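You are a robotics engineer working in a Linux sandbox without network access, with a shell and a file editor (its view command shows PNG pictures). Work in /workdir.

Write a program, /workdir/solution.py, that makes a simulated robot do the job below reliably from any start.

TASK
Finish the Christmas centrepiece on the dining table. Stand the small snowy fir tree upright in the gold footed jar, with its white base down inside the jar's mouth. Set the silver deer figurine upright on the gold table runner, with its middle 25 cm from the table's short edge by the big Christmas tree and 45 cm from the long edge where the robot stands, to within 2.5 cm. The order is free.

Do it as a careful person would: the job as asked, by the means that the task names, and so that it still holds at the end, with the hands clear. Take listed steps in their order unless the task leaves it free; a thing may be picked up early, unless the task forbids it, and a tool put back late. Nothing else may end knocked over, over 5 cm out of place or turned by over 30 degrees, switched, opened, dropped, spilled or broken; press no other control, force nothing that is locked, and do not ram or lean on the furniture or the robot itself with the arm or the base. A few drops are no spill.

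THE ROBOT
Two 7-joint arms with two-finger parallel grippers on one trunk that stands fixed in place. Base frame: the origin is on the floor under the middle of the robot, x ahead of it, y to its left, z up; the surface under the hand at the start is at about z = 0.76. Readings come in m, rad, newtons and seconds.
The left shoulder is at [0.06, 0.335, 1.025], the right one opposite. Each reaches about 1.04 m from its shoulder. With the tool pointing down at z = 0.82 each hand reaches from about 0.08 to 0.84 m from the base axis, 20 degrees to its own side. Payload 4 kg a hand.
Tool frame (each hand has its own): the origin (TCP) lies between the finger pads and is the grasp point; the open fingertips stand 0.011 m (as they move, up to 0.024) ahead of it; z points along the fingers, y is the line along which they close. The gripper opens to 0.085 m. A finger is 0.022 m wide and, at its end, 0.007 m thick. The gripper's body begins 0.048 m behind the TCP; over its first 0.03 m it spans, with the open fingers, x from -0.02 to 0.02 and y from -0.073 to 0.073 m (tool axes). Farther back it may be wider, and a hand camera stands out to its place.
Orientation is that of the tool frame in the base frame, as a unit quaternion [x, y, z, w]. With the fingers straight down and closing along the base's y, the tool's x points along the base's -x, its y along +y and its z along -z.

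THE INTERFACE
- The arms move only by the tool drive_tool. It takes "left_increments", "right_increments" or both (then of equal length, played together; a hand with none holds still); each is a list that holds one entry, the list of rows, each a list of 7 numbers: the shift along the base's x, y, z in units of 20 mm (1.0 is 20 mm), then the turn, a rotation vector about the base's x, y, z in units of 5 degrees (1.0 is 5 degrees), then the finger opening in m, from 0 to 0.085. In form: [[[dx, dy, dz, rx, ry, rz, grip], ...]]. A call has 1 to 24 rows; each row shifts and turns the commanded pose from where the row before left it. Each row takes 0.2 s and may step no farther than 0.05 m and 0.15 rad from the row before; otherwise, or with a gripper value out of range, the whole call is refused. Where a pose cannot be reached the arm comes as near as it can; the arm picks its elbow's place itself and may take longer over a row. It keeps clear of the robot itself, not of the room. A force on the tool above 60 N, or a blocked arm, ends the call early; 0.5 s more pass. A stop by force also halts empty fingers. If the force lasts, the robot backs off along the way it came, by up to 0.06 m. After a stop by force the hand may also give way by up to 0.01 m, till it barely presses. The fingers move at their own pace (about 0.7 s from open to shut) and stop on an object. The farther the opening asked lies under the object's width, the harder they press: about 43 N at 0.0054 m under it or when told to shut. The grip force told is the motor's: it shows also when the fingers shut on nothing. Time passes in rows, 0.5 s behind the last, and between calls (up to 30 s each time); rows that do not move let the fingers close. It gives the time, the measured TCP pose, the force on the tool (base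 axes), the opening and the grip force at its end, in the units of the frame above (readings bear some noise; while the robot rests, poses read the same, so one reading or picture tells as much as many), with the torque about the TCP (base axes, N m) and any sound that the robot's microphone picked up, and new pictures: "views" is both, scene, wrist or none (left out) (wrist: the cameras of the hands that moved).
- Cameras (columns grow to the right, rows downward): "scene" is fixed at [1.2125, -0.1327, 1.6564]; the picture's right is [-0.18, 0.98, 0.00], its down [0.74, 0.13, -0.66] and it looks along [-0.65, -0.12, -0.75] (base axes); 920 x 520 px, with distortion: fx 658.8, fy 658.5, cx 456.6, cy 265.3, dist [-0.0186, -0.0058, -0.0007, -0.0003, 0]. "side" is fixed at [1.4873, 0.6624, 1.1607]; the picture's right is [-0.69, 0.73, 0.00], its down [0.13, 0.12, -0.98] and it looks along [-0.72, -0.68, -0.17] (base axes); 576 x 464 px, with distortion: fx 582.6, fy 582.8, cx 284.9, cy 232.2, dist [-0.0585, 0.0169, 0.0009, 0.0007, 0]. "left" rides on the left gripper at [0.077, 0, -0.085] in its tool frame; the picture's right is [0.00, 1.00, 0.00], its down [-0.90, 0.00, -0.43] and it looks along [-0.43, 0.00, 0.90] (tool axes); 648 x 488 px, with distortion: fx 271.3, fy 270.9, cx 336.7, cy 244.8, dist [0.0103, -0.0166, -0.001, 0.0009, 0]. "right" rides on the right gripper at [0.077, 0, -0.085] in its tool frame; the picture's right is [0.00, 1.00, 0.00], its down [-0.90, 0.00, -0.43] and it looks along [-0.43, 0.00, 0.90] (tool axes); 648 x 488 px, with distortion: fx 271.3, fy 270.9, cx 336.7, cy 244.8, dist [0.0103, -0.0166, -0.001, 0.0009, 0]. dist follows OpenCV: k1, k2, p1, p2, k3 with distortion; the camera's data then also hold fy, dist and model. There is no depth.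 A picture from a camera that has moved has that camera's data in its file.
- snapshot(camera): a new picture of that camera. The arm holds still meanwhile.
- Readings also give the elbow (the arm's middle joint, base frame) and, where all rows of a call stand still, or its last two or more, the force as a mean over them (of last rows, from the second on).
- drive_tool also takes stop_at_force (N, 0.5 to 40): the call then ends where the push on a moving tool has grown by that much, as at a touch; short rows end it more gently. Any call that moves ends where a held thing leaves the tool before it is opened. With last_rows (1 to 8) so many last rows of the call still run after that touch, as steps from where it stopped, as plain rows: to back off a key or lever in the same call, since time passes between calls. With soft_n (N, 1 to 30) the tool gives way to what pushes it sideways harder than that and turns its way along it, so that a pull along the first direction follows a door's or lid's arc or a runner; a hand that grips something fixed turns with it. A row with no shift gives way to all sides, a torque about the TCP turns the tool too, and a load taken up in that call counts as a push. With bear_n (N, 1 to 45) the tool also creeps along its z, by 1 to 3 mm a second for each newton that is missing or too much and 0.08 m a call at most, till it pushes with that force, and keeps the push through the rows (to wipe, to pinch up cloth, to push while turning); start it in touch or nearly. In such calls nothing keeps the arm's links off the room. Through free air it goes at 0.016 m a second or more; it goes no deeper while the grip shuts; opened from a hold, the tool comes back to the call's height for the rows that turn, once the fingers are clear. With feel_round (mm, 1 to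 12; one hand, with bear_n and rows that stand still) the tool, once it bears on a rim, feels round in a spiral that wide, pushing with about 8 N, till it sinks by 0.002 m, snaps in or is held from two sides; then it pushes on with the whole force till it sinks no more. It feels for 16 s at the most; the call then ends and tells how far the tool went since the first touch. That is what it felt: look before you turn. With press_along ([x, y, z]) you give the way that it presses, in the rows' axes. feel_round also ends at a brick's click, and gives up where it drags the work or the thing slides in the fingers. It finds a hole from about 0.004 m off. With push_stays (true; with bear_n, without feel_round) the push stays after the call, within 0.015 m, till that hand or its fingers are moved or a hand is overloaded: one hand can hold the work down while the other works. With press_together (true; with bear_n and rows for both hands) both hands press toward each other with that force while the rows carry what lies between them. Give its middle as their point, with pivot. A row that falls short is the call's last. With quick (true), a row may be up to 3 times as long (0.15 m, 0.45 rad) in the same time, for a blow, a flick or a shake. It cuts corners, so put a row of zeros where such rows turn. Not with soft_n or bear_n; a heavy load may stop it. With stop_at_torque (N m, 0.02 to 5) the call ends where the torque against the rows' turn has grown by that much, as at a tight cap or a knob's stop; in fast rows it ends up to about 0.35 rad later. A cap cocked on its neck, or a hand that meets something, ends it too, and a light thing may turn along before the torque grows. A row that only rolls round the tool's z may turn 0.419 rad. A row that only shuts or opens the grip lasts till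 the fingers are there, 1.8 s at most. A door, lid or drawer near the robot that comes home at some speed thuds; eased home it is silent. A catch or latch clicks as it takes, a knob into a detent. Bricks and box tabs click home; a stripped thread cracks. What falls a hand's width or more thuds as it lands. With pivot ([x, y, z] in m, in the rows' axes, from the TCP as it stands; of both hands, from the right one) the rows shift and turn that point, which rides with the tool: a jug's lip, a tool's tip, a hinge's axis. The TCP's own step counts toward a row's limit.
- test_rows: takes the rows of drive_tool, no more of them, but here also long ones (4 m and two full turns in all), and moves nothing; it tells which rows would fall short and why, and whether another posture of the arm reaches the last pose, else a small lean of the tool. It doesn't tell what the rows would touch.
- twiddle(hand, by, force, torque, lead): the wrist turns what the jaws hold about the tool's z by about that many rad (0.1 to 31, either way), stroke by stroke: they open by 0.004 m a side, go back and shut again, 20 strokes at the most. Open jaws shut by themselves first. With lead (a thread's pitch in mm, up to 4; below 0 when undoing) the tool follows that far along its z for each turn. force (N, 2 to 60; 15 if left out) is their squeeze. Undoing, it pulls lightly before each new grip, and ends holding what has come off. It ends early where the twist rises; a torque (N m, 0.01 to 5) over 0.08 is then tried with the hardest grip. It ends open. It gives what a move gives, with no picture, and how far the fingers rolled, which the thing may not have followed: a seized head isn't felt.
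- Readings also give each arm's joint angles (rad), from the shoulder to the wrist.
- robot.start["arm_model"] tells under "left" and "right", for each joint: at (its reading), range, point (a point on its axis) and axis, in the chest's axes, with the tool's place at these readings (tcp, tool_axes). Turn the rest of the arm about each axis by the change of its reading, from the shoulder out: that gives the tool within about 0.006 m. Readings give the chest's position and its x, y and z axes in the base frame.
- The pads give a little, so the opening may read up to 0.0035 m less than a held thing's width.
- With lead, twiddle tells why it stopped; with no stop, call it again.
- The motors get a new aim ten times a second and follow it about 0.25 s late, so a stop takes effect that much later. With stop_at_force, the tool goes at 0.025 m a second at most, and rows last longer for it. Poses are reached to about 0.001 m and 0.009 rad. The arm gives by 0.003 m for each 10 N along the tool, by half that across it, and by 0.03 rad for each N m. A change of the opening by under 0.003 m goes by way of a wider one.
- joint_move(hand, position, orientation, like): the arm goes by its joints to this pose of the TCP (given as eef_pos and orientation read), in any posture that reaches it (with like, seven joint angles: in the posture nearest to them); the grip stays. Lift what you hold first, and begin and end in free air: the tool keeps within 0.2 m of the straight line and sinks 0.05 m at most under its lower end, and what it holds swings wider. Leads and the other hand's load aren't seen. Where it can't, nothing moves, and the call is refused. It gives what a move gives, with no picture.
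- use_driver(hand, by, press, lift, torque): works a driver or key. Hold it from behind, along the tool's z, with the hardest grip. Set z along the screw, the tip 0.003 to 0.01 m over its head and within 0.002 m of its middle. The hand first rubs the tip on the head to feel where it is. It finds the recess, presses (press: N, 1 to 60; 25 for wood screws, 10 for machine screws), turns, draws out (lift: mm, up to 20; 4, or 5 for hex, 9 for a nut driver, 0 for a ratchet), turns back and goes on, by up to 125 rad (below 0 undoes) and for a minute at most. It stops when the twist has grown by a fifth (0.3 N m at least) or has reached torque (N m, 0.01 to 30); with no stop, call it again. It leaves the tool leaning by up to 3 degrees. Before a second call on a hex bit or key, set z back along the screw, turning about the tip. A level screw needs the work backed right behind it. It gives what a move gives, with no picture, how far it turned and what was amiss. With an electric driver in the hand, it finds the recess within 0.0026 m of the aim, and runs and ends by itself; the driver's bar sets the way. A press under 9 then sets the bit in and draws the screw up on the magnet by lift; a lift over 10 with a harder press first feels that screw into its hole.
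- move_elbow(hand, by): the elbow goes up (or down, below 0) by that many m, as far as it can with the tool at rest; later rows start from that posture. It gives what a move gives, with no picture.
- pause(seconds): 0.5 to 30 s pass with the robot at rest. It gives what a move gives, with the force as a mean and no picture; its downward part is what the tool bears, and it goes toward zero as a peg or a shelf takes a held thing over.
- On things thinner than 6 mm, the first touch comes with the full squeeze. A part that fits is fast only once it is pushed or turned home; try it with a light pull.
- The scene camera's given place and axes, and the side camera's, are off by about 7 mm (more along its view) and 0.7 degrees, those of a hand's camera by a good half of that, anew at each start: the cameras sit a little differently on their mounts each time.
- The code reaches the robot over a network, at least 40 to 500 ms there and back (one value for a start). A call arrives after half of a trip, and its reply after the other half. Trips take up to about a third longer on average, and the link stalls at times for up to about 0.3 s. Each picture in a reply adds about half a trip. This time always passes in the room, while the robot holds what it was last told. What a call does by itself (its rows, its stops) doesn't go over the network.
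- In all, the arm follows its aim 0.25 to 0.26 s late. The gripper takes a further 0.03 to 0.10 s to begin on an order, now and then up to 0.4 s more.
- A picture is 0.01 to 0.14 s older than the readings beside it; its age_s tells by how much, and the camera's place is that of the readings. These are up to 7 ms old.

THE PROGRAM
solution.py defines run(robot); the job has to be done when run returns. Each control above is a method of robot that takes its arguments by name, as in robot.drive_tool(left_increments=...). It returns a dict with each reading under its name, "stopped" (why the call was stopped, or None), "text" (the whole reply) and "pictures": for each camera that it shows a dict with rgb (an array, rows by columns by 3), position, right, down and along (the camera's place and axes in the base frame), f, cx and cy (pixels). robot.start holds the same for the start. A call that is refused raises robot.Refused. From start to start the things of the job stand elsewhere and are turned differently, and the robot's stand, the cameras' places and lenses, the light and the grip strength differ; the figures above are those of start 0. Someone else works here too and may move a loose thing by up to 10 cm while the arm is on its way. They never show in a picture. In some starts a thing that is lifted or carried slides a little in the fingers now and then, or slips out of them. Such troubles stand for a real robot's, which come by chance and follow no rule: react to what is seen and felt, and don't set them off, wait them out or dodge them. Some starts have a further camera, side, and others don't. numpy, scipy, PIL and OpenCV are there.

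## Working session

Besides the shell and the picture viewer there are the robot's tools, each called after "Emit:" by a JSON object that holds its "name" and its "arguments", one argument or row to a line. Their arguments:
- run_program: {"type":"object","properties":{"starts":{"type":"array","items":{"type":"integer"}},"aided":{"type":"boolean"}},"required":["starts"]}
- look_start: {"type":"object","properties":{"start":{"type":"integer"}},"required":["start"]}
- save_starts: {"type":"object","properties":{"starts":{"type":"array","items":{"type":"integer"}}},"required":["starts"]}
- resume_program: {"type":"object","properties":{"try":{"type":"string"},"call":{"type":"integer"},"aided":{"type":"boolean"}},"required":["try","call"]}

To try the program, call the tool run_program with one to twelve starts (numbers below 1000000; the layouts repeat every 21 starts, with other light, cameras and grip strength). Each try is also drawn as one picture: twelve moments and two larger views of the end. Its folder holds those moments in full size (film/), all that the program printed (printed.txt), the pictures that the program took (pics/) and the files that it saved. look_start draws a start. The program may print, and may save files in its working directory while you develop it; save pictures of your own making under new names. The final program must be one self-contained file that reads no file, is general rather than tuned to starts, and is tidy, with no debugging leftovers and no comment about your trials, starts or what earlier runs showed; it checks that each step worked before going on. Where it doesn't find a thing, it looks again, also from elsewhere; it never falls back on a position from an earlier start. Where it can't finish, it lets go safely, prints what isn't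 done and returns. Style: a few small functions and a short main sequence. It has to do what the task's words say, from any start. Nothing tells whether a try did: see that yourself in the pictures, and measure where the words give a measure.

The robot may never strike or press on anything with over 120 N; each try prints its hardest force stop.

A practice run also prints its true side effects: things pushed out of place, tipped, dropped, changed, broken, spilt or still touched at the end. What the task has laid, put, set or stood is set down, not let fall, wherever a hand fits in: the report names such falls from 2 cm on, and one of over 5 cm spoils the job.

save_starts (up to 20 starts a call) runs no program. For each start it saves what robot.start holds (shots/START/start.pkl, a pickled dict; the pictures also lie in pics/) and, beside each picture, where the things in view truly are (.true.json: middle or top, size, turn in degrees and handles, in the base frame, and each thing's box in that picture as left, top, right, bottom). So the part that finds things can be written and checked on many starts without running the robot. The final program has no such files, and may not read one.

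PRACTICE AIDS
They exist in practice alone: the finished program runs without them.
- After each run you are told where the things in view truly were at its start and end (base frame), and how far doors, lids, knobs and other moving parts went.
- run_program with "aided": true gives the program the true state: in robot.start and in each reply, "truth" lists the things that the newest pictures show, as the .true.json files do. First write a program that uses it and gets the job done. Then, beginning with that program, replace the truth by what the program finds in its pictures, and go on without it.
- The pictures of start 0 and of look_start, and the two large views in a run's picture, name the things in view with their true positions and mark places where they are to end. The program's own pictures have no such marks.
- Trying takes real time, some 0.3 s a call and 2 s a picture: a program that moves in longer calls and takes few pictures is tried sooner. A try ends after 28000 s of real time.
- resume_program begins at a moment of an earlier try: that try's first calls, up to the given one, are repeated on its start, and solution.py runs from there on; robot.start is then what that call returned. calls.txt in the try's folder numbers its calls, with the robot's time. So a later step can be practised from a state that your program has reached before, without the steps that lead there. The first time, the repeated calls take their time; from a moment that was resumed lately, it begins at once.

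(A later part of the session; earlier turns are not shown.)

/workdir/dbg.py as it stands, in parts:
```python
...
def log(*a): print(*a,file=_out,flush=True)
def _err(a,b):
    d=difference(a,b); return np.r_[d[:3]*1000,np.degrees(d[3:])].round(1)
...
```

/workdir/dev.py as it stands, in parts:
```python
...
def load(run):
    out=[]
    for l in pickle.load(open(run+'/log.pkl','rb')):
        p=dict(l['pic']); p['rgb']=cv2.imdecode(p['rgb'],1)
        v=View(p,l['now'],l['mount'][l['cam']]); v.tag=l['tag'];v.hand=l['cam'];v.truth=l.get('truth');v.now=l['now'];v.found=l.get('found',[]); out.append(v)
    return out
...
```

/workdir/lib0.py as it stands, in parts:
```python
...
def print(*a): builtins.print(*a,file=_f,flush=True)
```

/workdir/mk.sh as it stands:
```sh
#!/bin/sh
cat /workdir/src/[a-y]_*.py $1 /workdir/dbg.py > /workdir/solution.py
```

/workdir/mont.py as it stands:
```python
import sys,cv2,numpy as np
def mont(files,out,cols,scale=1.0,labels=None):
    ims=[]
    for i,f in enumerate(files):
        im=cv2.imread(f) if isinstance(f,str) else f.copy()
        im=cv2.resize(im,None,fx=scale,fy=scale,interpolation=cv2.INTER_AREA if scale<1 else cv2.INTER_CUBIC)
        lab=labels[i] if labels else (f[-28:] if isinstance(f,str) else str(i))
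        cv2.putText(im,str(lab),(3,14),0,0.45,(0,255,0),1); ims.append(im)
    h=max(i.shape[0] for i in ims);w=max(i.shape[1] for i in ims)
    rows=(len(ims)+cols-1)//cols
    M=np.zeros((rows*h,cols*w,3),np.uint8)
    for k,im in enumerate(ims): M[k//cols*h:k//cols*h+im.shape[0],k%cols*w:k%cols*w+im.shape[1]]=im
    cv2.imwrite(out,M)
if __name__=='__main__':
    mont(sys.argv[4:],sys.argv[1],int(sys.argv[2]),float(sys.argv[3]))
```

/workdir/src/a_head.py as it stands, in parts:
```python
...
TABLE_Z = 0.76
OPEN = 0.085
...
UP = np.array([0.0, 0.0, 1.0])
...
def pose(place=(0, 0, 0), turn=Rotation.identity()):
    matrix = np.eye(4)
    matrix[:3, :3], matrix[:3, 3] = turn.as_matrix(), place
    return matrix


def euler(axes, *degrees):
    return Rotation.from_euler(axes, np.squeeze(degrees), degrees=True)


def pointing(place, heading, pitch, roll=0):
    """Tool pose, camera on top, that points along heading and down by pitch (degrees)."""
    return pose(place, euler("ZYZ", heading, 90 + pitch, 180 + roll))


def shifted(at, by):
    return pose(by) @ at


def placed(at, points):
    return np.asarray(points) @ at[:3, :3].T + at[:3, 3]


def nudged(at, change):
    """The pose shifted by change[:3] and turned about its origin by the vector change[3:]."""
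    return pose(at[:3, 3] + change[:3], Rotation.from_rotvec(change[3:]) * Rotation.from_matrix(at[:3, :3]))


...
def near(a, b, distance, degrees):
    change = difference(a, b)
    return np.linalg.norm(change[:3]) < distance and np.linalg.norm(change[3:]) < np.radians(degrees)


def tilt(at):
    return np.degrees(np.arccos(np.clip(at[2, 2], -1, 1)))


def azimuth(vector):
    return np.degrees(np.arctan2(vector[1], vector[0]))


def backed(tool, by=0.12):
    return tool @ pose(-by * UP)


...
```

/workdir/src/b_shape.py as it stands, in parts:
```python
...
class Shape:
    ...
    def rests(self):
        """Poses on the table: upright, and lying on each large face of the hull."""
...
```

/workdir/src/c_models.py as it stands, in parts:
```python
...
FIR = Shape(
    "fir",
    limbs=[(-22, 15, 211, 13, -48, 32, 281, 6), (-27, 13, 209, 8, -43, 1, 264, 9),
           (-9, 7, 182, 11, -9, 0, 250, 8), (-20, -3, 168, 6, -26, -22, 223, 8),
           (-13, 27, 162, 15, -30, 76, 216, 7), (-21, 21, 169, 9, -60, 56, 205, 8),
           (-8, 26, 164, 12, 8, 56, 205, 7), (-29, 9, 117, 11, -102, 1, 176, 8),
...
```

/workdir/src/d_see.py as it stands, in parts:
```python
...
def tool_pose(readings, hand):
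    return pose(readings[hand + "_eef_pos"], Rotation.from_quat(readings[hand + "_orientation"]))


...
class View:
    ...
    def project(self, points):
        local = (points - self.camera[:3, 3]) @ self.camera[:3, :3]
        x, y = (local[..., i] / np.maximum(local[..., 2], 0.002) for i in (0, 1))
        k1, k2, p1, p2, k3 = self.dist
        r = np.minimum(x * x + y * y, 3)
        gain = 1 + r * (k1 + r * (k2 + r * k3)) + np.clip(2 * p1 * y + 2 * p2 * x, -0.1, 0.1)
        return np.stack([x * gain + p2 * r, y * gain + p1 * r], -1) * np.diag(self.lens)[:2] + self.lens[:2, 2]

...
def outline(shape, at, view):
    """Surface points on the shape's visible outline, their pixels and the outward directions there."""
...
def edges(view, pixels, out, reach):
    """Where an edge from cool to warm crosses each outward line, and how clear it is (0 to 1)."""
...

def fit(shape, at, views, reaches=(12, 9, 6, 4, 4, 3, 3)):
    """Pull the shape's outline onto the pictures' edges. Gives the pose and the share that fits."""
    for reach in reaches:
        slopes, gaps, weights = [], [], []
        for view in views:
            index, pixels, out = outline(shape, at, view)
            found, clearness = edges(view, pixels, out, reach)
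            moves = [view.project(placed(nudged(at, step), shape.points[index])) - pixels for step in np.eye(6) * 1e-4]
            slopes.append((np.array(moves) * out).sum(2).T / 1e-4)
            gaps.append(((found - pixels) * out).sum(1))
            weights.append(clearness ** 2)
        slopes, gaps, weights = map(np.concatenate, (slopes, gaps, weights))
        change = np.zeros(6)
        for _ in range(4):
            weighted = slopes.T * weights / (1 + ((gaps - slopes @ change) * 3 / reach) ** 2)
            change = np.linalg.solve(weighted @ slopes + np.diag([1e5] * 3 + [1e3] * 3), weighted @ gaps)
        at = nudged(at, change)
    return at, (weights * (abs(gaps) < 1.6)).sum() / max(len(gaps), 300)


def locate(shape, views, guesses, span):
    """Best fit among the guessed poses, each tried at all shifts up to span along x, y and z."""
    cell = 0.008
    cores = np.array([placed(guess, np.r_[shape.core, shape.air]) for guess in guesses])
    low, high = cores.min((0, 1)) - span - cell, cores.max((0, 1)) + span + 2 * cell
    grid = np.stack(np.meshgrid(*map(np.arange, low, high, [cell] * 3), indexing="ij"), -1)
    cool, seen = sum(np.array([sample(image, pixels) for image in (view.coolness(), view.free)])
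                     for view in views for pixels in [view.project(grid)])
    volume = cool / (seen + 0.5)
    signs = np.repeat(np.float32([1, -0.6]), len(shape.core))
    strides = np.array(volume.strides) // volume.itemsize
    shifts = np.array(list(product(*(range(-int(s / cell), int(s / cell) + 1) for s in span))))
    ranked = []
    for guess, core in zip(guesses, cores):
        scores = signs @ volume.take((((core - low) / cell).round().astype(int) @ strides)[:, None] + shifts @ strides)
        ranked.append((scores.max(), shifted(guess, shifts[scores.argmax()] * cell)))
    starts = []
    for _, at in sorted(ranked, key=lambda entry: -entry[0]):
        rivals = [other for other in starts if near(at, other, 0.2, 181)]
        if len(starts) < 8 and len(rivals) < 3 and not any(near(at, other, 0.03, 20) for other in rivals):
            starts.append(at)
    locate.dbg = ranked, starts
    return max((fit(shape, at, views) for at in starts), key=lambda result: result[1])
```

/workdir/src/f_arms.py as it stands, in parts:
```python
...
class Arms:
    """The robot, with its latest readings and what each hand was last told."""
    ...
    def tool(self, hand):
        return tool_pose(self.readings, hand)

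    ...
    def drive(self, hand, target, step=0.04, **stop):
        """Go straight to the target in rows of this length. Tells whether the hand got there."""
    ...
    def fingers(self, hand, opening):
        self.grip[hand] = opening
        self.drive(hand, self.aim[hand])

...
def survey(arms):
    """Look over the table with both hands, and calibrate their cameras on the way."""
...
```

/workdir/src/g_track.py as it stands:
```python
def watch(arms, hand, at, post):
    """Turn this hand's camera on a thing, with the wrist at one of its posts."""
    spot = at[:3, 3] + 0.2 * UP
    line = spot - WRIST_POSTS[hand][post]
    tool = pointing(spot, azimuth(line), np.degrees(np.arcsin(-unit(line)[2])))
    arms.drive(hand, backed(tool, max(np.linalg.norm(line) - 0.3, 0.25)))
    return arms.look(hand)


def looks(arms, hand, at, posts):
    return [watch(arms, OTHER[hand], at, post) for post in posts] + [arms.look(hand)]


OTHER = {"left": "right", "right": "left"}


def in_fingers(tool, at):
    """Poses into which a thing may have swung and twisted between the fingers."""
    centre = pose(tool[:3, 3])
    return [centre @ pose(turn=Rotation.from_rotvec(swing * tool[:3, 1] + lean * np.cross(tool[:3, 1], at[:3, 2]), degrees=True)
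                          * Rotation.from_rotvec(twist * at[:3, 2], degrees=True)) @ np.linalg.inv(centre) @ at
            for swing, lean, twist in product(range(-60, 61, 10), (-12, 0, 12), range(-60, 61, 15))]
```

View /workdir/v/a.png

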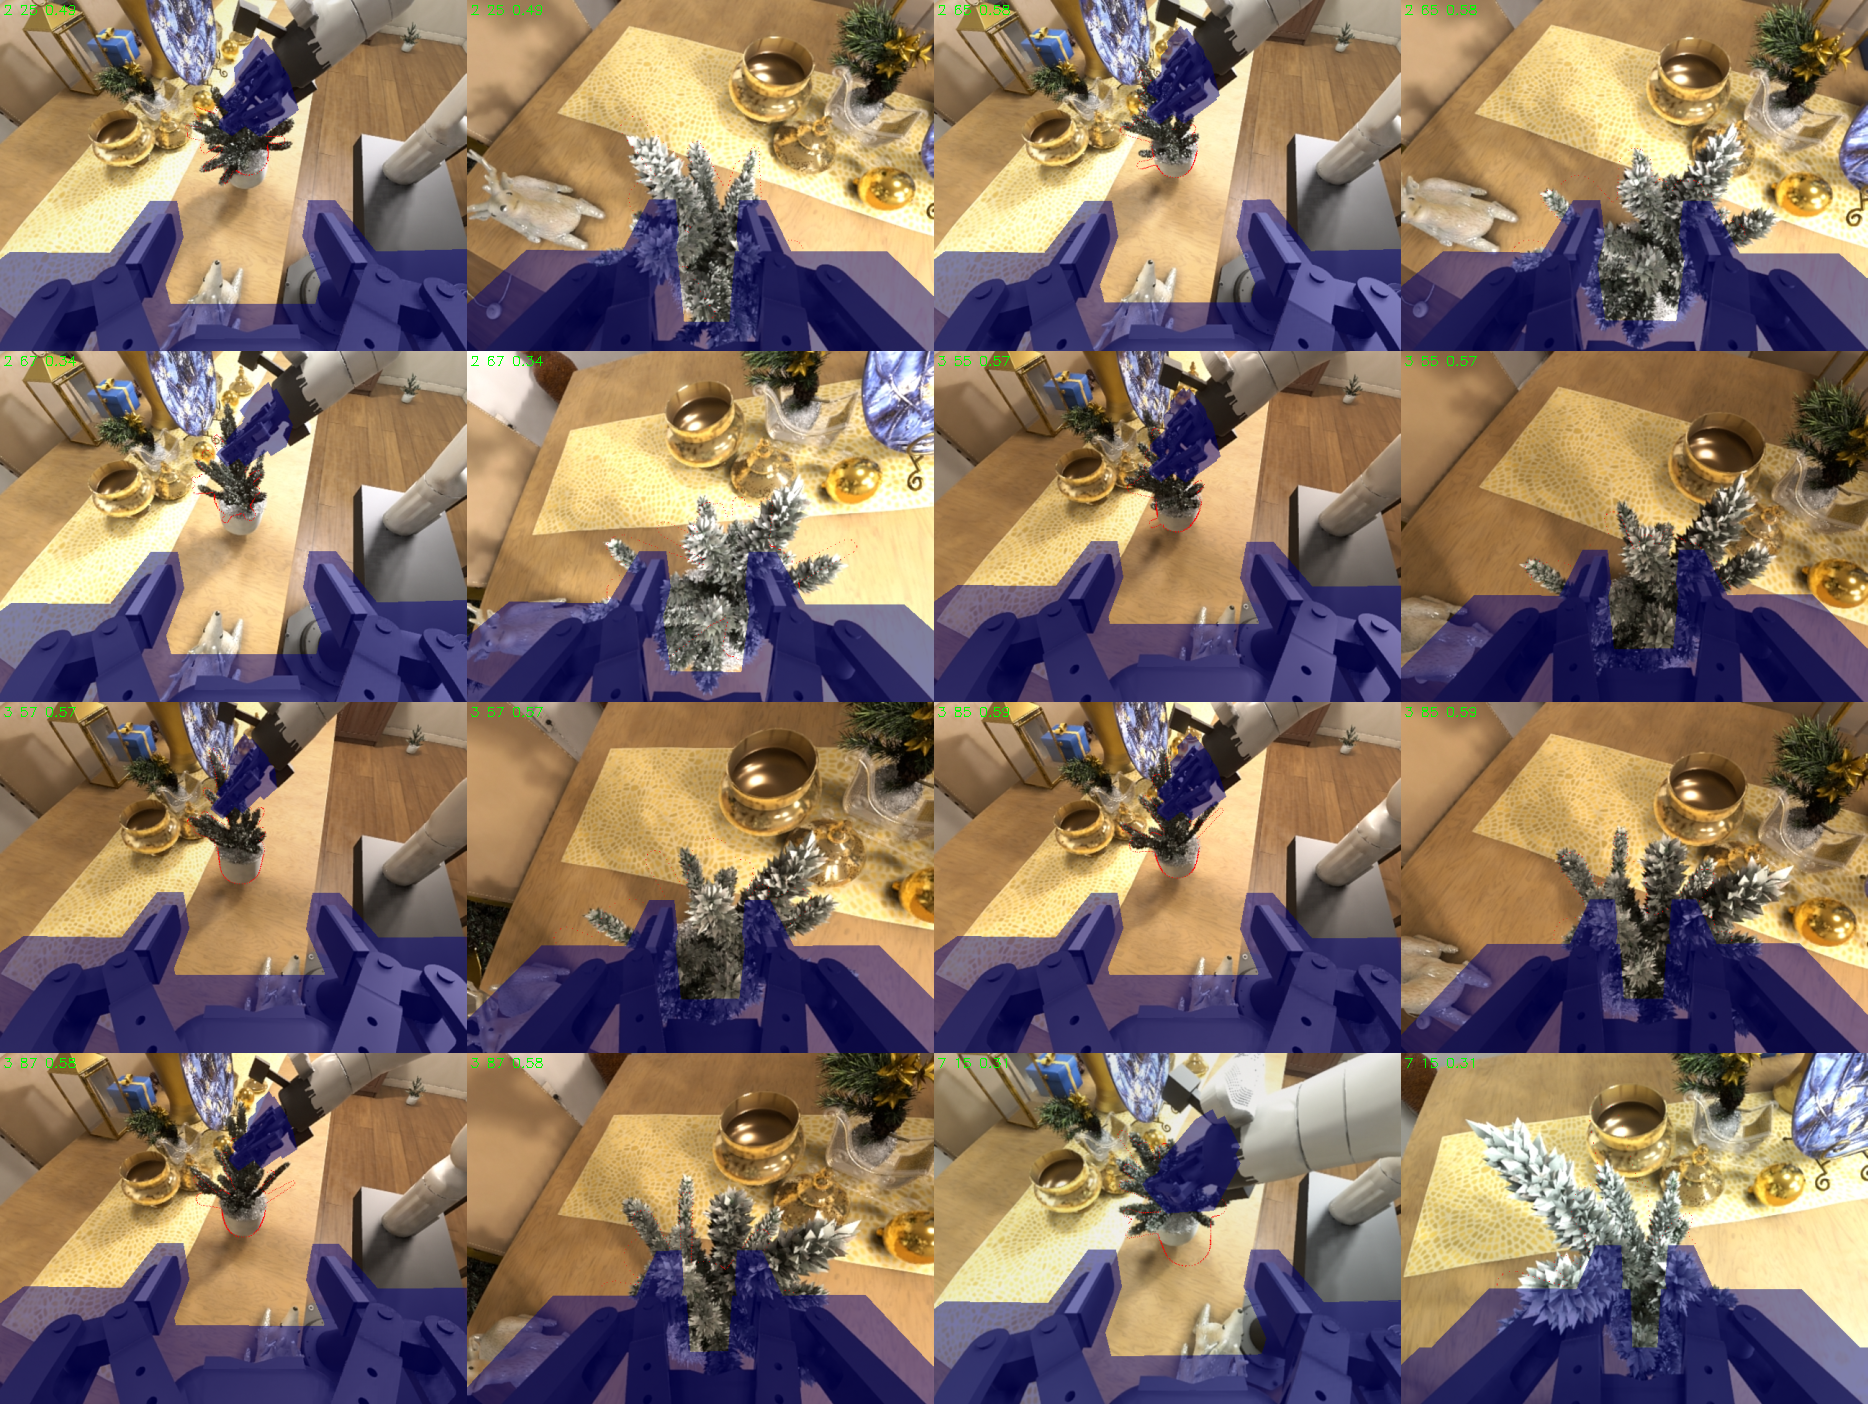

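```bash
cd /workdir && python - <<'EOF'
s=open('src/d_see.py').read()
a=s.index('def fit(');b=s.index('def locate(')
s=s[:a]+'''def fit(shape, at, views):
    """Pull the shape's outline onto the pictures' edges. Gives the pose and the share that fits."""
    scales = [max(1, 0.3 / np.linalg.norm(placed(at, shape.core).mean(0) - view.camera[:3, 3])) for view in views]
    for reach in (12, 12, 9, 6, 4, 4, 3, 3):
        slopes, gaps, weights = [], [], []
        for view, scale in zip(views, scales):
            index, pixels, out = outline(shape, at, view)
            found, clearness = edges(view, pixels, out, reach * scale)
            moves = [view.project(placed(nudged(at, step), shape.points[index])) - pixels for step in np.eye(6) * 1e-4]
            slopes.append((np.array(moves) * out).sum(2).T / 1e-4 / scale)
            gaps.append(((found - pixels) * out).sum(1) / scale)
            weights.append(clearness ** 2)
        slopes, gaps, weights = map(np.concatenate, (slopes, gaps, weights))
        change = np.zeros(6)
        for _ in range(4):
            weighted = slopes.T * weights / (1 + ((gaps - slopes @ change) * 3 / reach) ** 2)
            change = np.linalg.solve(weighted @ slopes + np.diag([1e5] * 3 + [1e3] * 3), weighted @ gaps)
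        at = nudged(at, change)
    return at, (weights * (abs(gaps) < 1.6)).sum() / max(len(gaps), 300)


'''+s[b:]
a=s.index('    starts = []')
s=s[:a]+'''    tried, best = [], (None, -1)
    for at in guesses[:1] + [at for _, at in sorted(ranked, key=lambda entry: -entry[0])]:
        rivals = [other for other in tried if near(at, other, 0.2, 181)]
        if len(rivals) < 20 and not any(near(at, other, 0.025, 14) for other in rivals):
            tried.append(at)
            best = max(best, fit(shape, at, views), key=lambda result: result[1])
            if best[1] > 0.78 or len(tried) * len(views) > 200:
                break
    fit.tried = len(tried)
    return best


'''
open('src/d_see.py','w').write(s)
s=open('src/g_track.py').read()
s=s.replace("    return [centre @","    return [at] + [centre @")
open('src/g_track.py','w').write(s)
EOF
cat > t13.py <<'EOF'
from dev import *
rng=np.random.default_rng(0)
for s,Z in [x for x in ((0,.245),(2,.232),(3,.218),(7,.205)) if str(x[0]) in sys.argv[1]]:
    V=load(f'runs/011_start{s}')
    for i,v in enumerate(V):
        for name,n,(at,q) in v.found:
            if n==2 and .01<v.now['right_finger_gap']<.07:
                t=[t for t in v.truth if 'fir' in t['name']][0]; tool=tool_pose(v.now,'right')
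                e=pose(tool[:3,3],euler('z',t['yaw']+rng.uniform(-35,35)))@pose([.027,-.01,-Z]); t0=time.time()
                a,q2=locate(FIR,V[i-1:i+1],in_fingers(tool,e),np.array([.017]*3))
                print(s,i,'%.2f %.2f'%(q,q2),fit.tried,'%.1fs'%(time.time()-t0),'tilt %.1f'%tilt(a),t['tilt'],'yaw %.0f'%(azimuth(a[:,0])-t['yaw']),(placed(a,[-.027,.004,.145])-t['centre'])*1000)
EOF
python t13.py 02 > v/1.txt & python t13.py 37; wait; cat v/1.txt
```

```text
3 15 0.88 0.90 1 0.4s tilt 3.2 3 yaw -0 [ 0.5 -1.6 -0.9]
3 17 0.85 0.87 3 0.6s tilt 0.7 1 yaw 1 [ 0.2 -1.6 -1.1]
3 25 0.59 0.87 2 0.4s tilt 16.6 17 yaw 1 [ 0.3 -1.8 -0.6]
3 27 0.85 0.87 2 0.4s tilt 4.5 5 yaw 1 [-0.7 -1.4 -0.4]
3 35 0.85 0.86 4 0.7s tilt 14.9 15 yaw 1 [ 0.2 -0.8 -0.8]
3 37 0.90 0.93 2 0.4s tilt 0.3 0 yaw 0 [-0.1 -2.  -0.8]
3 45 0.86 0.87 2 0.5s tilt 16.5 17 yaw -0 [ 0.2 -1.2  0.1]
3 47 0.82 0.83 2 0.4s tilt 0.4 0 yaw -0 [-0.8 -1.7 -1.3]
3 55 0.57 0.83 1 0.3s tilt 1.3 2 yaw 0 [-0.9 -1.8 -0.8]
3 57 0.57 0.85 2 0.4s tilt 13.9 14 yaw 0 [ 0.3 -1.4 -0.9]
3 65 0.74 0.83 8 1.2s tilt 2.4 3 yaw 0 [-1.2 -1.4  0.5]
3 67 0.56 0.82 2 0.5s tilt 0.7 1 yaw 1 [-0.5 -1.7  0.2]
3 75 0.61 0.89 5 0.9s tilt 6.0 6 yaw -1 [-0.6 -1.1  0.3]
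3 77 0.85 0.79 5 0.9s tilt 2.4 4 yaw -0 [-0.7 -0.  -0.8]
3 85 0.59 0.85 3 0.5s tilt 4.7 4 yaw 1 [-0.7 -1.5  1. ]
3 87 0.58 0.87 3 0.6s tilt 6.8 6 yaw -0 [-0.5 -1.6 -0.5]
7 15 0.31 0.79 5 1.0s tilt 3.3 4 yaw -0 [-1.3 -0.2  0.8]
7 17 0.43 0.67 43 8.3s tilt 17.3 17 yaw -0 [ 1.3 -0.5 -0.5]
0 15 0.86 0.86 1 0.5s tilt 1.3 2 yaw -0 [ 0.1 -1.5 -0.3]
0 17 0.82 0.82 3 0.7s tilt 1.1 1 yaw 1 [-0.2 -1.8 -0.9]
0 25 0.85 0.83 2 0.6s tilt 5.7 5 yaw 1 [-0.5 -1.4 -0.7]
0 27 0.89 0.89 2 0.6s tilt 1.3 1 yaw 0 [ 0.3 -1.3 -2.5]
0 35 0.87 0.87 2 0.6s tilt 21.6 21 yaw -1 [-0.6  0.6  0.2]
2 15 0.66 0.76 52 9.0s tilt 10.0 10 yaw 0 [ 0.1 -0.7  0.8]
2 17 0.81 0.80 12 2.2s tilt 5.5 5 yaw 0 [ 0.  -0.6  0.4]
2 25 0.49 0.82 4 0.8s tilt 7.3 6 yaw 2 [-0.1 -1.5  0. ]
2 27 0.88 0.88 2 0.6s tilt 21.1 21 yaw 1 [-0.5 -1.6 -0.6]
2 35 0.80 0.82 2 0.5s tilt 11.0 11 yaw -0 [-0.5 -1.5  0.3]
2 37 0.83 0.85 3 0.6s tilt 1.6 2 yaw -0 [-0.2 -1.6 -0.1]
2 45 0.80 0.82 2 0.5s tilt 2.1 2 yaw -0 [-0.6 -1.7 -0.6]
2 47 0.88 0.89 2 0.5s tilt 7.2 7 yaw 1 [-0.2 -1.7 -0.5]
2 55 0.82 0.83 2 0.5s tilt 20.3 20 yaw 0 [-0.8 -1.  -0.3]
2 57 0.87 0.88 2 0.5s tilt 0.9 1 yaw 0 [-1.9 -0.4  1.8]
2 65 0.58 0.85 8 1.6s tilt 2.1 2 yaw -0 [-1.5 -1.6  0.6]
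2 67 0.34 0.84 3 0.8s tilt 9.0 9 yaw 0 [-1.  -0.5 -0.5]
```

```bash
cd /workdir && sed -i 's/best\[1\] > 0.78/best[1] > 0.8/' src/d_see.py && cat > p4.py <<'EOF'
def run(robot):
    arms=Arms(robot); views=survey(arms); _TAG[0]='fir'
    at,q=locate(FIR,views,[shifted(g,[.5,-.1,0]) for g in FIR.rests()[:30]],np.array([.25,.3,0]))
    def tr():
        t=[t for t in _LOG[-1]['truth'] if 'fir' in t['name']]; return (t[0]['yaw'],t[0]['tilt']) if t else None
    key=[t for t in robot.start['truth'] if 'deer' in t['name']][0]['centre'][1]
    L={.036:[(.218,r,45) for r in [90,70,60,50,30,10,-10,-30,-50,-70,-85,-100,-115,-130,-145,-160,-175,-190,-205]],
       .164:[(.232,r,45) for r in [90,70,60,50,30,10,-10,-30,-50,-70,-85,-100,-115,-130,-145,-160,-175,-190,-205]],
       .222:[(.205,r,45) for r in [90,70,50,30,10,-10,-30,-50,-70,-85,-100,-115,-130,-145,-160,-175,-190,-205,-230]],
       .128:[(.245,80,90),(.235,80,90),(.245,65,90),(.235,65,90),(.232,75,75),(.222,75,70),(.218,75,60),(.24,75,60),(.24,100,90),(.235,135,90),(.235,170,90),(.225,170,75),(.218,170,60),(.235,190,90),(.225,210,75),(.225,240,75),(.225,260,75)]}[key]
    for k,(Z,rel,pitch) in enumerate(L):
        grasp=pointing([-.027,.010,Z],rel,pitch); tool=at@grasp
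        arms.drive('right',backed(tool))
        if k==0:
            at,q=locate(FIR,looks(arms,'right',at,[0]),[at]+[at@pose(turn=euler('z',a)) for a in range(-36,37,12)],np.array([.12,.12,0])); tool=at@grasp
            arms.drive('right',backed(tool))
        ok=arms.drive('right',tool,.01)
        a1,q1=fit(FIR,at,looks(arms,'right',at,[0]))
        arms.fingers('right',0); arms.drive('right',shifted(tool,.03*UP),.01); gap=arms.readings['right_finger_gap']
        e=shifted(at,.03*UP); a2,q2=locate(FIR,looks(arms,'right',at,[0]),in_fingers(arms.aim['right'],e),np.array([.017]*3)); t2=tr()
        goal=pose([.54,-.12,TABLE_Z],euler('z',45-L[min(k+1,len(L)-1)][1])); hold=np.linalg.inv(a2)@arms.aim['right']
        arms.drive('right',shifted(goal,.02*UP)@hold,.02)
        for d in([0,-.05,.02],[0,0,.02],[.04,0,.02],[0,0,.02]): arms.drive('right',shifted(goal,d)@hold,.049)
        e3=shifted(goal,.02*UP); a3,q3=locate(FIR,looks(arms,'right',goal,[0]),in_fingers(arms.aim['right'],e3),np.array([.017]*3)); hold=np.linalg.inv(a3)@arms.aim['right']
        msg=('##',Z,rel%360,pitch,'push',np.linalg.norm(_err(at,a1)[:3]).round(0),np.linalg.norm(_err(at,a1)[3:]).round(0),'gap',gap,arms.readings['right_finger_gap'],'tilt %.0f dyaw %.0f'%(tilt(a2),_err(e,a2)[5]),'true',t2 and t2[1],'carry',np.linalg.norm(_err(e3,a3)[:3]).round(0),'q %.2f'%min([q,q1,q2,q3]),round(arms.readings['right_grip_force']))
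        arms.drive('right',e3@hold,.01)
        arms.drive('right',shifted(goal,-.002*UP)@hold,.002,stop_at_force=3)
        arms.fingers('right',OPEN); arms.drive('right',backed(arms.aim['right']),.01)
        at,q=locate(FIR,looks(arms,'right',goal,[0]),[goal]+[shifted(g,[.54,-.12,0]) for g in FIR.rests()],np.array([.1,.1,0]))
        log(*msg,'after',np.linalg.norm(_err(goal,at)[:3]).round(0))
        if tilt(at)>10: log('## fell'); break
EOF
./mk.sh p4.py
```

```text
(no output)
```

Emit:
{"name": "run_program", "arguments": {
  "starts": [0,2,3,18],
  "aided": true
}}

```text
start 0: the program ran to its end; ended at 392 s after 300 calls; force stops 0; side effects: none; picture: runs/012_start0/film.png
truly, at the start (base frame, m): small snowy fir tree middle [0.553, -0.172, 0.905], turned -90.0 degrees; jar top [0.84, -0.198, 0.803], turned -90.0 degrees; deer figurine middle [0.418, 0.036, 0.844], turned -90.0 degrees; table runner middle [0.846, -0.663, 0.761], its own corners [[0.673, 0.255, 0.761], [0.672, -1.577, 0.761], [1.017, -1.579, 0.761], [1.017, 0.252, 0.761]], 100% lying open; glitter bauble middle [0.496, 0.463, 1.035], turned -11.0 degrees; hammered ball ornament middle [0.716, -0.447, 0.798], turned -120.0 degrees; jar lid middle [0.77, -0.307, 0.816], turned -50.0 degrees
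truly, at the end (base frame, m): small snowy fir tree middle [0.537, 0.101, 0.824], turned -142.0 degrees; jar top [0.84, -0.198, 0.803], turned -90.0 degrees; deer figurine middle [0.418, 0.036, 0.844], turned -90.0 degrees; table runner middle [0.846, -0.663, 0.761], its own corners [[0.673, 0.255, 0.761], [0.672, -1.577, 0.761], [1.017, -1.579, 0.761], [1.017, 0.252, 0.761]], 100% lying open; jar lid middle [0.77, -0.307, 0.816], turned -50.0 degrees; footed jar middle [0.84, -0.198, 0.829], turned -90.0 degrees; hammered ball ornament middle [0.716, -0.447, 0.798], turned -120.0 degrees

start 2: the program ran to its end; ended at 1229 s after 831 calls; force stops 0; side effects: none; picture: runs/012_start2/film.png
truly, at the start (base frame, m): small snowy fir tree middle [0.553, -0.122, 0.905], turned -90.0 degrees; deer figurine middle [0.469, 0.164, 0.844], turned -90.0 degrees; table runner middle [0.846, -0.613, 0.761], its own corners [[0.673, 0.305, 0.761], [0.672, -1.527, 0.761], [1.017, -1.529, 0.761], [1.017, 0.302, 0.761]], 100% lying open; glitter bauble middle [0.496, 0.513, 1.035], turned -11.0 degrees; hammered ball ornament middle [0.716, -0.397, 0.798], turned -120.0 degrees; jar lid middle [0.77, -0.257, 0.816], turned -50.0 degrees; pine sprig middle [0.881, -0.303, 0.913], turned -115.0 degrees; footed jar middle [0.84, -0.148, 0.829], turned -90.0 degrees; tuft of snow batting middle [0.866, -0.332, 0.823]; bauble middle [0.394, 0.611, 0.912], turned -28.0 degrees; toy sleigh middle [0.857, -0.349, 0.831], turned -115.0 degrees
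truly, at the end (base frame, m): small snowy fir tree middle [0.526, -0.07, 0.905], turned -113.0 degrees; deer figurine middle [0.469, 0.164, 0.844], turned -90.0 degrees; table runner middle [0.846, -0.613, 0.761], its own corners [[0.673, 0.305, 0.761], [0.672, -1.527, 0.761], [1.017, -1.529, 0.761], [1.017, 0.302, 0.761]], 100% lying open; jar lid middle [0.77, -0.257, 0.816], turned -50.0 degrees; glitter bauble middle [0.496, 0.513, 1.035], turned -11.0 degrees; footed jar middle [0.84, -0.148, 0.829], turned -90.0 degrees; hammered ball ornament middle [0.716, -0.397, 0.798], turned -120.0 degrees; pine sprig middle [0.881, -0.303, 0.913], turned -115.0 degrees

start 3: the program ran to its end; ended at 862 s after 749 calls; force stops 0; side effects: none; picture: runs/012_start3/film.png
truly, at the start (base frame, m): small snowy fir tree middle [0.503, -0.172, 0.905], turned -90.0 degrees; jar top [0.79, -0.198, 0.803], turned -90.0 degrees; deer figurine middle [0.355, 0.128, 0.844], turned -90.0 degrees; table runner middle [0.796, -0.663, 0.761], its own corners [[0.623, 0.255, 0.761], [0.622, -1.577, 0.761], [0.967, -1.579, 0.761], [0.967, 0.252, 0.761]], 100% lying open; glitter bauble middle [0.446, 0.463, 1.035], turned -11.0 degrees; bauble middle [0.344, 0.561, 0.912], turned -28.0 degrees; jar lid middle [0.72, -0.307, 0.816], turned -50.0 degrees; footed jar middle [0.79, -0.198, 0.829], turned -90.0 degrees
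truly, at the end (base frame, m): small snowy fir tree middle [0.561, -0.133, 0.905], turned 149.0 degrees; jar top [0.79, -0.198, 0.803], turned -90.0 degrees; deer figurine middle [0.355, 0.128, 0.844], turned -90.0 degrees; table runner middle [0.796, -0.663, 0.761], its own corners [[0.623, 0.255, 0.761], [0.622, -1.577, 0.761], [0.967, -1.579, 0.761], [0.967, 0.252, 0.761]], 100% lying open; pine sprig middle [0.831, -0.353, 0.913], turned -115.0 degrees; footed jar middle [0.79, -0.198, 0.829], turned -90.0 degrees; jar lid middle [0.72, -0.307, 0.816], turned -50.0 degrees; glitter bauble middle [0.446, 0.463, 1.035], turned -11.0 degrees; hammered ball ornament middle [0.666, -0.447, 0.798], turned -120.0 degrees; tuft of snow batting middle [0.816, -0.382, 0.823]; toy sleigh middle [0.807, -0.399, 0.831], turned -115.0 degrees

start 18: the program ran to its end; ended at 1060 s after 831 calls; force stops 0; side effects: none; picture: runs/012_start18/film.png
truly, at the start (base frame, m): small snowy fir tree middle [0.553, -0.122, 0.905], turned -90.0 degrees; deer figurine middle [0.432, 0.222, 0.844], turned -90.0 degrees; table runner middle [0.846, -0.613, 0.761], its own corners [[0.673, 0.305, 0.761], [0.672, -1.527, 0.761], [1.017, -1.529, 0.761], [1.017, 0.302, 0.761]], 100% lying open; glitter bauble middle [0.496, 0.513, 1.035], turned -11.0 degrees; jar lid middle [0.77, -0.257, 0.816], turned -50.0 degrees; footed jar middle [0.84, -0.148, 0.829], turned -90.0 degrees; hammered ball ornament middle [0.716, -0.397, 0.798], turned -120.0 degrees; pine sprig middle [0.881, -0.303, 0.913], turned -115.0 degrees; bauble middle [0.394, 0.611, 0.912], turned -28.0 degrees; bauble middle [0.402, 0.663, 1.229], turned -31.0 degrees; tuft of snow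 batting middle [0.866, -0.332, 0.823]; toy sleigh middle [0.857, -0.349, 0.831], turned -115.0 degrees
truly, at the end (base frame, m): small snowy fir tree middle [0.543, -0.093, 0.905], turned -85.0 degrees; deer figurine middle [0.432, 0.222, 0.844], turned -90.0 degrees; table runner middle [0.846, -0.613, 0.761], its own corners [[0.673, 0.305, 0.761], [0.672, -1.527, 0.761], [1.017, -1.529, 0.761], [1.017, 0.302, 0.761]], 100% lying open; glitter bauble middle [0.496, 0.513, 1.035], turned -11.0 degrees; jar lid middle [0.77, -0.257, 0.816], turned -50.0 degrees
```

```bash
cd /workdir && for s in 0 2 18 3; do echo start $s; grep -E "^##|FAIL|Error" runs/012_start$s/out.txt | grep -v "changed by as much" | cut -c1-150; done
```

```text
start 0
## 0.218 90 45 push 3.0 1.0 gap 0.0408 0.0413 tilt 10 dyaw 7 true 10 carry 19.0 q 0.84 42 after 4.0
## 0.218 70 45 push 1.0 0.0 gap 0.0396 0.0397 tilt 4 dyaw -9 true 4 carry 19.0 q 0.78 43 after 2.0
## 0.218 60 45 push 2.0 1.0 gap 0.0404 0.0397 tilt 6 dyaw -8 true 5 carry 2.0 q 0.76 42 after 5.0
## 0.218 50 45 push 3.0 1.0 gap 0.0436 0.0424 tilt 5 dyaw -3 true 5 carry 9.0 q 0.80 42 after 5.0
## 0.218 30 45 push 2.0 3.0 gap 0.0405 0.0387 tilt 4 dyaw -27 true 4 carry 7.0 q 0.77 41 after 3.0
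  375 right [ 0.499 -0.13   1.029] hd 176 p 41 FAIL None [-11.6  -0.  -12.1  -5.1 -13.8  -7.9] F [0.1, -0.3, 0.1] gap 0.0 q [-2.9 -0.8 -3.1  0.8 -0.3 
  384 right [ 0.499 -0.13   1.007] hd 176 p 41 FAIL None [-21.2  -2.6 -12.4  -0.3  -9.1  -4.6] F [-0.6, -0.3, 0.2] gap 0.0 q [-2.9 -0.9 -3.1  0.9 -0.3
  386 right [ 0.555 -0.145  1.086] hd 171 p 50 FAIL None [-75.6  11.5 -90.4   0.    0.    0. ] F [-0.4, -0.6, 0.7] gap 0.0854 q [-2.9 -0.9 -3.1  0.9 -
## 0.218 10 45 push 3.0 1.0 gap 0.0 0.0 tilt 53 dyaw -47 true 72 carry 240.0 q 0.30 33 after 171.0
## fell
start 2
## 0.232 90 45 push 3.0 1.0 gap 0.0456 0.0456 tilt 4 dyaw 3 true 4 carry 4.0 q 0.79 25 after 2.0
## 0.232 70 45 push 2.0 0.0 gap 0.0482 0.0472 tilt 3 dyaw 0 true 3 carry 13.0 q 0.76 23 after 2.0
## 0.232 60 45 push 4.0 1.0 gap 0.0485 0.0471 tilt 5 dyaw -4 true 5 carry 4.0 q 0.77 27 after 5.0
## 0.232 50 45 push 2.0 1.0 gap 0.0489 0.0484 tilt 3 dyaw -2 true 3 carry 5.0 q 0.80 24 after 3.0
## 0.232 30 45 push 3.0 1.0 gap 0.0519 0.0519 tilt 5 dyaw -2 true 5 carry 2.0 q 0.78 22 after 6.0
## 0.232 10 45 push 4.0 1.0 gap 0.0466 0.0455 tilt 13 dyaw -31 true 13 carry 26.0 q 0.78 23 after 1.0
## 0.232 350 45 push 3.0 1.0 gap 0.0162 0.0162 tilt 20 dyaw 64 true 18 carry 12.0 q 0.49 27 after 4.0
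## 0.232 330 45 push 16.0 2.0 gap 0.0147 0.0147 tilt 15 dyaw 58 true 16 carry 6.0 q 0.79 27 after 2.0
## 0.232 310 45 push 7.0 1.0 gap 0.0 0.0 tilt 7 dyaw 34 true 0 carry 44.0 q 0.47 22 after 35.0
  667 right [ 0.585 -0.12   0.993] hd 78 p 45 FAIL None [ 1.2 -1.5  8.8 -0.6 -0.2 -0.1] F [0.8, -3.2, 10.1] gap 0.0851 q [ 0.1  0.5  0.2  1.6 -1.   1.
  691 right [ 0.548 -0.152  1.025] hd 63 p 44 FAIL None [ 2.3  2.1 -7.7  0.6 -0.1  0.2] F [0.6, 0.3, 1.2] gap 0.0152 q [ 0.1  0.3  0.3  1.9 -1.1  0.9 
## 0.232 290 45 push 2.0 1.0 gap 0.0412 0.0152 tilt 1 dyaw -3 true 1 carry 55.0 q 0.81 27 after 5.0
## 0.232 275 45 push 1.0 1.0 gap 0.0364 0.0356 tilt 15 dyaw -14 true 16 carry 7.0 q 0.82 27 after 3.0
## 0.232 260 45 push 3.0 1.0 gap 0.0465 0.0465 tilt 7 dyaw 0 true 8 carry 1.0 q 0.77 24 after 3.0
## 0.232 245 45 push 2.0 0.0 gap 0.0526 0.0503 tilt 3 dyaw -1 true 4 carry 15.0 q 0.82 17 after 5.0
## 0.232 230 45 push 3.0 1.0 gap 0.0506 0.0506 tilt 18 dyaw -4 true 19 carry 3.0 q 0.73 25 after 4.0
## 0.232 215 45 push 2.0 1.0 gap 0.0491 0.0491 tilt 4 dyaw -10 true 3 carry 6.0 q 0.82 26 after 6.0
## 0.232 200 45 push 5.0 1.0 gap 0.0565 0.0565 tilt 9 dyaw 4 true 9 carry 10.0 q 0.83 27 after 4.0
## 0.232 185 45 push 6.0 1.0 gap 0.0559 0.0547 tilt 5 dyaw 6 true 5 carry 10.0 q 0.79 26 after 4.0
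## 0.232 170 45 push 4.0 1.0 gap 0.0513 0.0513 tilt 1 dyaw 10 true 1 carry 3.0 q 0.79 26 after 7.0
## 0.232 155 45 push 4.0 1.0 gap 0.0313 0.0301 tilt 1 dyaw 0 true 1 carry 27.0 q 0.77 26 after 38.0
start 18
## 0.205 90 45 push 2.0 1.0 gap 0.0367 0.0367 tilt 7 dyaw -2 true 7 carry 2.0 q 0.80 36 after 4.0
## 0.205 70 45 push 3.0 1.0 gap 0.0362 0.0338 tilt 8 dyaw -16 true 7 carry 13.0 q 0.79 30 after 4.0
## 0.205 50 45 push 3.0 5.0 gap 0.037 0.037 tilt 0 dyaw -17 true 1 carry 4.0 q 0.79 36 after 4.0
## 0.205 30 45 push 17.0 7.0 gap 0.0354 0.0333 tilt 3 dyaw -34 true 2 carry 2.0 q 0.45 33 after 2.0
## 0.205 10 45 push 4.0 3.0 gap 0.0478 0.0487 tilt 8 dyaw -33 true 8 carry 35.0 q 0.86 37 after 2.0
## 0.205 350 45 push 31.0 8.0 gap 0.0576 0.0567 tilt 1 dyaw -20 true 1 carry 4.0 q 0.57 31 after 6.0
## 0.205 330 45 push 16.0 5.0 gap 0.0154 0.0149 tilt 9 dyaw 14 true 9 carry 63.0 q 0.85 37 after 4.0
## 0.205 310 45 push 14.0 7.0 gap 0.039 0.0349 tilt 1 dyaw -8 true 2 carry 28.0 q 0.63 35 after 3.0
## 0.205 290 45 push 3.0 1.0 gap 0.04 0.0378 tilt 5 dyaw 15 true 5 carry 12.0 q 0.85 35 after 3.0
## 0.205 275 45 push 2.0 1.0 gap 0.0395 0.0395 tilt 3 dyaw 12 true 4 carry 1.0 q 0.83 35 after 2.0
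## 0.205 260 45 push 2.0 1.0 gap 0.0403 0.0387 tilt 8 dyaw -11 true 9 carry 28.0 q 0.85 31 after 4.0
## 0.205 245 45 push 2.0 1.0 gap 0.0438 0.0438 tilt 2 dyaw 2 true 3 carry 2.0 q 0.86 32 after 2.0
## 0.205 230 45 push 8.0 9.0 gap 0.0346 0.034 tilt 8 dyaw 5 true 8 carry 3.0 q 0.64 36 after 4.0
## 0.205 215 45 push 4.0 3.0 gap 0.0348 0.0348 tilt 2 dyaw -9 true 5 carry 3.0 q 0.58 36 after 4.0
## 0.205 200 45 push 4.0 2.0 gap 0.0469 0.0469 tilt 2 dyaw -4 true 4 carry 3.0 q 0.60 36 after 4.0
## 0.205 185 45 push 7.0 5.0 gap 0.0501 0.0501 tilt 4 dyaw -6 true 4 carry 4.0 q 0.62 36 after 5.0
## 0.205 170 45 push 6.0 2.0 gap 0.0338 0.0338 tilt 7 dyaw -25 true 8 carry 3.0 q 0.79 35 after 6.0
## 0.205 155 45 push 8.0 4.0 gap 0.0623 0.0587 tilt 4 dyaw 0 true 3 carry 29.0 q 0.54 37 after 4.0
## 0.205 130 45 push 4.0 1.0 gap 0.046 0.0377 tilt 10 dyaw 34 true 9 carry 1.0 q 0.84 36 after 0.0
start 3
## 0.245 80 90 push 2.0 0.0 gap 0.0473 0.0473 tilt 3 dyaw -1 true 3 carry 2.0 q 0.80 27 after 2.0
## 0.235 80 90 push 4.0 1.0 gap 0.0488 0.0485 tilt 3 dyaw -3 true 3 carry 3.0 q 0.80 25 after 2.0
  175 right [ 0.517 -0.103  1.034] hd 35 p 89 FAIL stopped in row 4 (right hand): the held thing left the tool; the commanded pose is now the measured
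## 0.245 65 90 push 1.0 1.0 gap 0.0147 0.0147 tilt 18 dyaw -32 true 18 carry 2.0 q 0.78 29 after 3.0
## 0.235 65 90 push 8.0 2.0 gap 0.0733 0.0477 tilt 1 dyaw -2 true 1 carry 18.0 q 0.58 27 after 17.0
## 0.232 75 75 push 3.0 1.0 gap 0.0494 0.0494 tilt 2 dyaw 1 true 2 carry 3.0 q 0.73 26 after 2.0
## 0.222 75 70 push 2.0 1.0 gap 0.0528 0.0528 tilt 3 dyaw 1 true 3 carry 4.0 q 0.76 22 after 2.0
## 0.218 75 60 push 1.0 1.0 gap 0.0524 0.0524 tilt 3 dyaw 1 true 3 carry 3.0 q 0.85 21 after 3.0
## 0.24 75 60 push 3.0 1.0 gap 0.0461 0.0461 tilt 4 dyaw -6 true 4 carry 3.0 q 0.86 27 after 1.0
## 0.24 100 90 push 3.0 1.0 gap 0.0455 0.045 tilt 5 dyaw -2 true 5 carry 3.0 q 0.82 26 after 2.0
  530 right [ 0.562 -0.052  1.108] hd -89 p 67 FAIL None [ -0.8  -9.4 -22.4  -0.1   0.3   0.1] F [0.0, 0.4, -0.3] gap 0.0852 q [-2.4 -0.9 -2.5  0.4 -0
## 0.235 135 90 push 2.0 0.0 gap 0.024 0.0235 tilt 23 dyaw -4 true 23 carry 2.0 q 0.81 28 after 2.0
## 0.235 170 90 push 2.0 1.0 gap 0.0554 0.0554 tilt 3 dyaw -1 true 3 carry 2.0 q 0.87 28 after 2.0
## 0.225 170 75 push 2.0 0.0 gap 0.0541 0.0541 tilt 3 dyaw 0 true 3 carry 3.0 q 0.86 28 after 4.0
## 0.218 170 60 push 2.0 1.0 gap 0.0545 0.0545 tilt 3 dyaw -4 true 3 carry 3.0 q 0.84 29 after 2.0
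## 0.235 190 90 push 2.0 1.0 gap 0.0366 0.0363 tilt 22 dyaw 3 true 22 carry 2.0 q 0.84 29 after 2.0
## 0.225 210 75 push 3.0 1.0 gap 0.0334 0.0331 tilt 4 dyaw 15 true 4 carry 1.0 q 0.83 29 after 1.0
  774 right [ 0.565 -0.137  0.985] hd 46 p 75 FAIL None [ 3.9 -2.   8.8  0.  -1.2 -0.7] F [1.7, -3.5, 15.3] gap 0.0852 q [-2.4 -0.5 -2.3  1.5 -0.7  1.
  783 right [ 0.565 -0.137  1.015] hd 46 p 75 FAIL None [-4.   2.9 -9.2 -0.1  0.8  0.5] F [0.4, 0.2, 0.0] gap 0.0752 q [-2.4 -0.5 -2.3  1.5 -0.6  1.2 
## 0.225 240 75 push 2.0 1.0 gap 0.0752 0.0723 tilt 2 dyaw 1 true 2 carry 11.0 q 0.81 16 after 2.0
  821 right [ 0.557 -0.146  0.985] hd 48 p 75 FAIL None [ 1.  -3.8 11.7 -0.4 -1.1 -0.6] F [0.9, -3.1, 19.1] gap 0.0851 q [-2.3 -0.5 -2.2  1.5 -0.7  1.
  830 right [ 0.557 -0.146  1.015] hd 48 p 75 FAIL stopped in row 2 (right hand): the held thing left the tool; the commanded pose is now the measured
## 0.225 260 75 push 1.0 1.0 gap 0.0157 0.015 tilt 16 dyaw -3 true 16 carry 4.0 q 0.86 29 after 5.0
```

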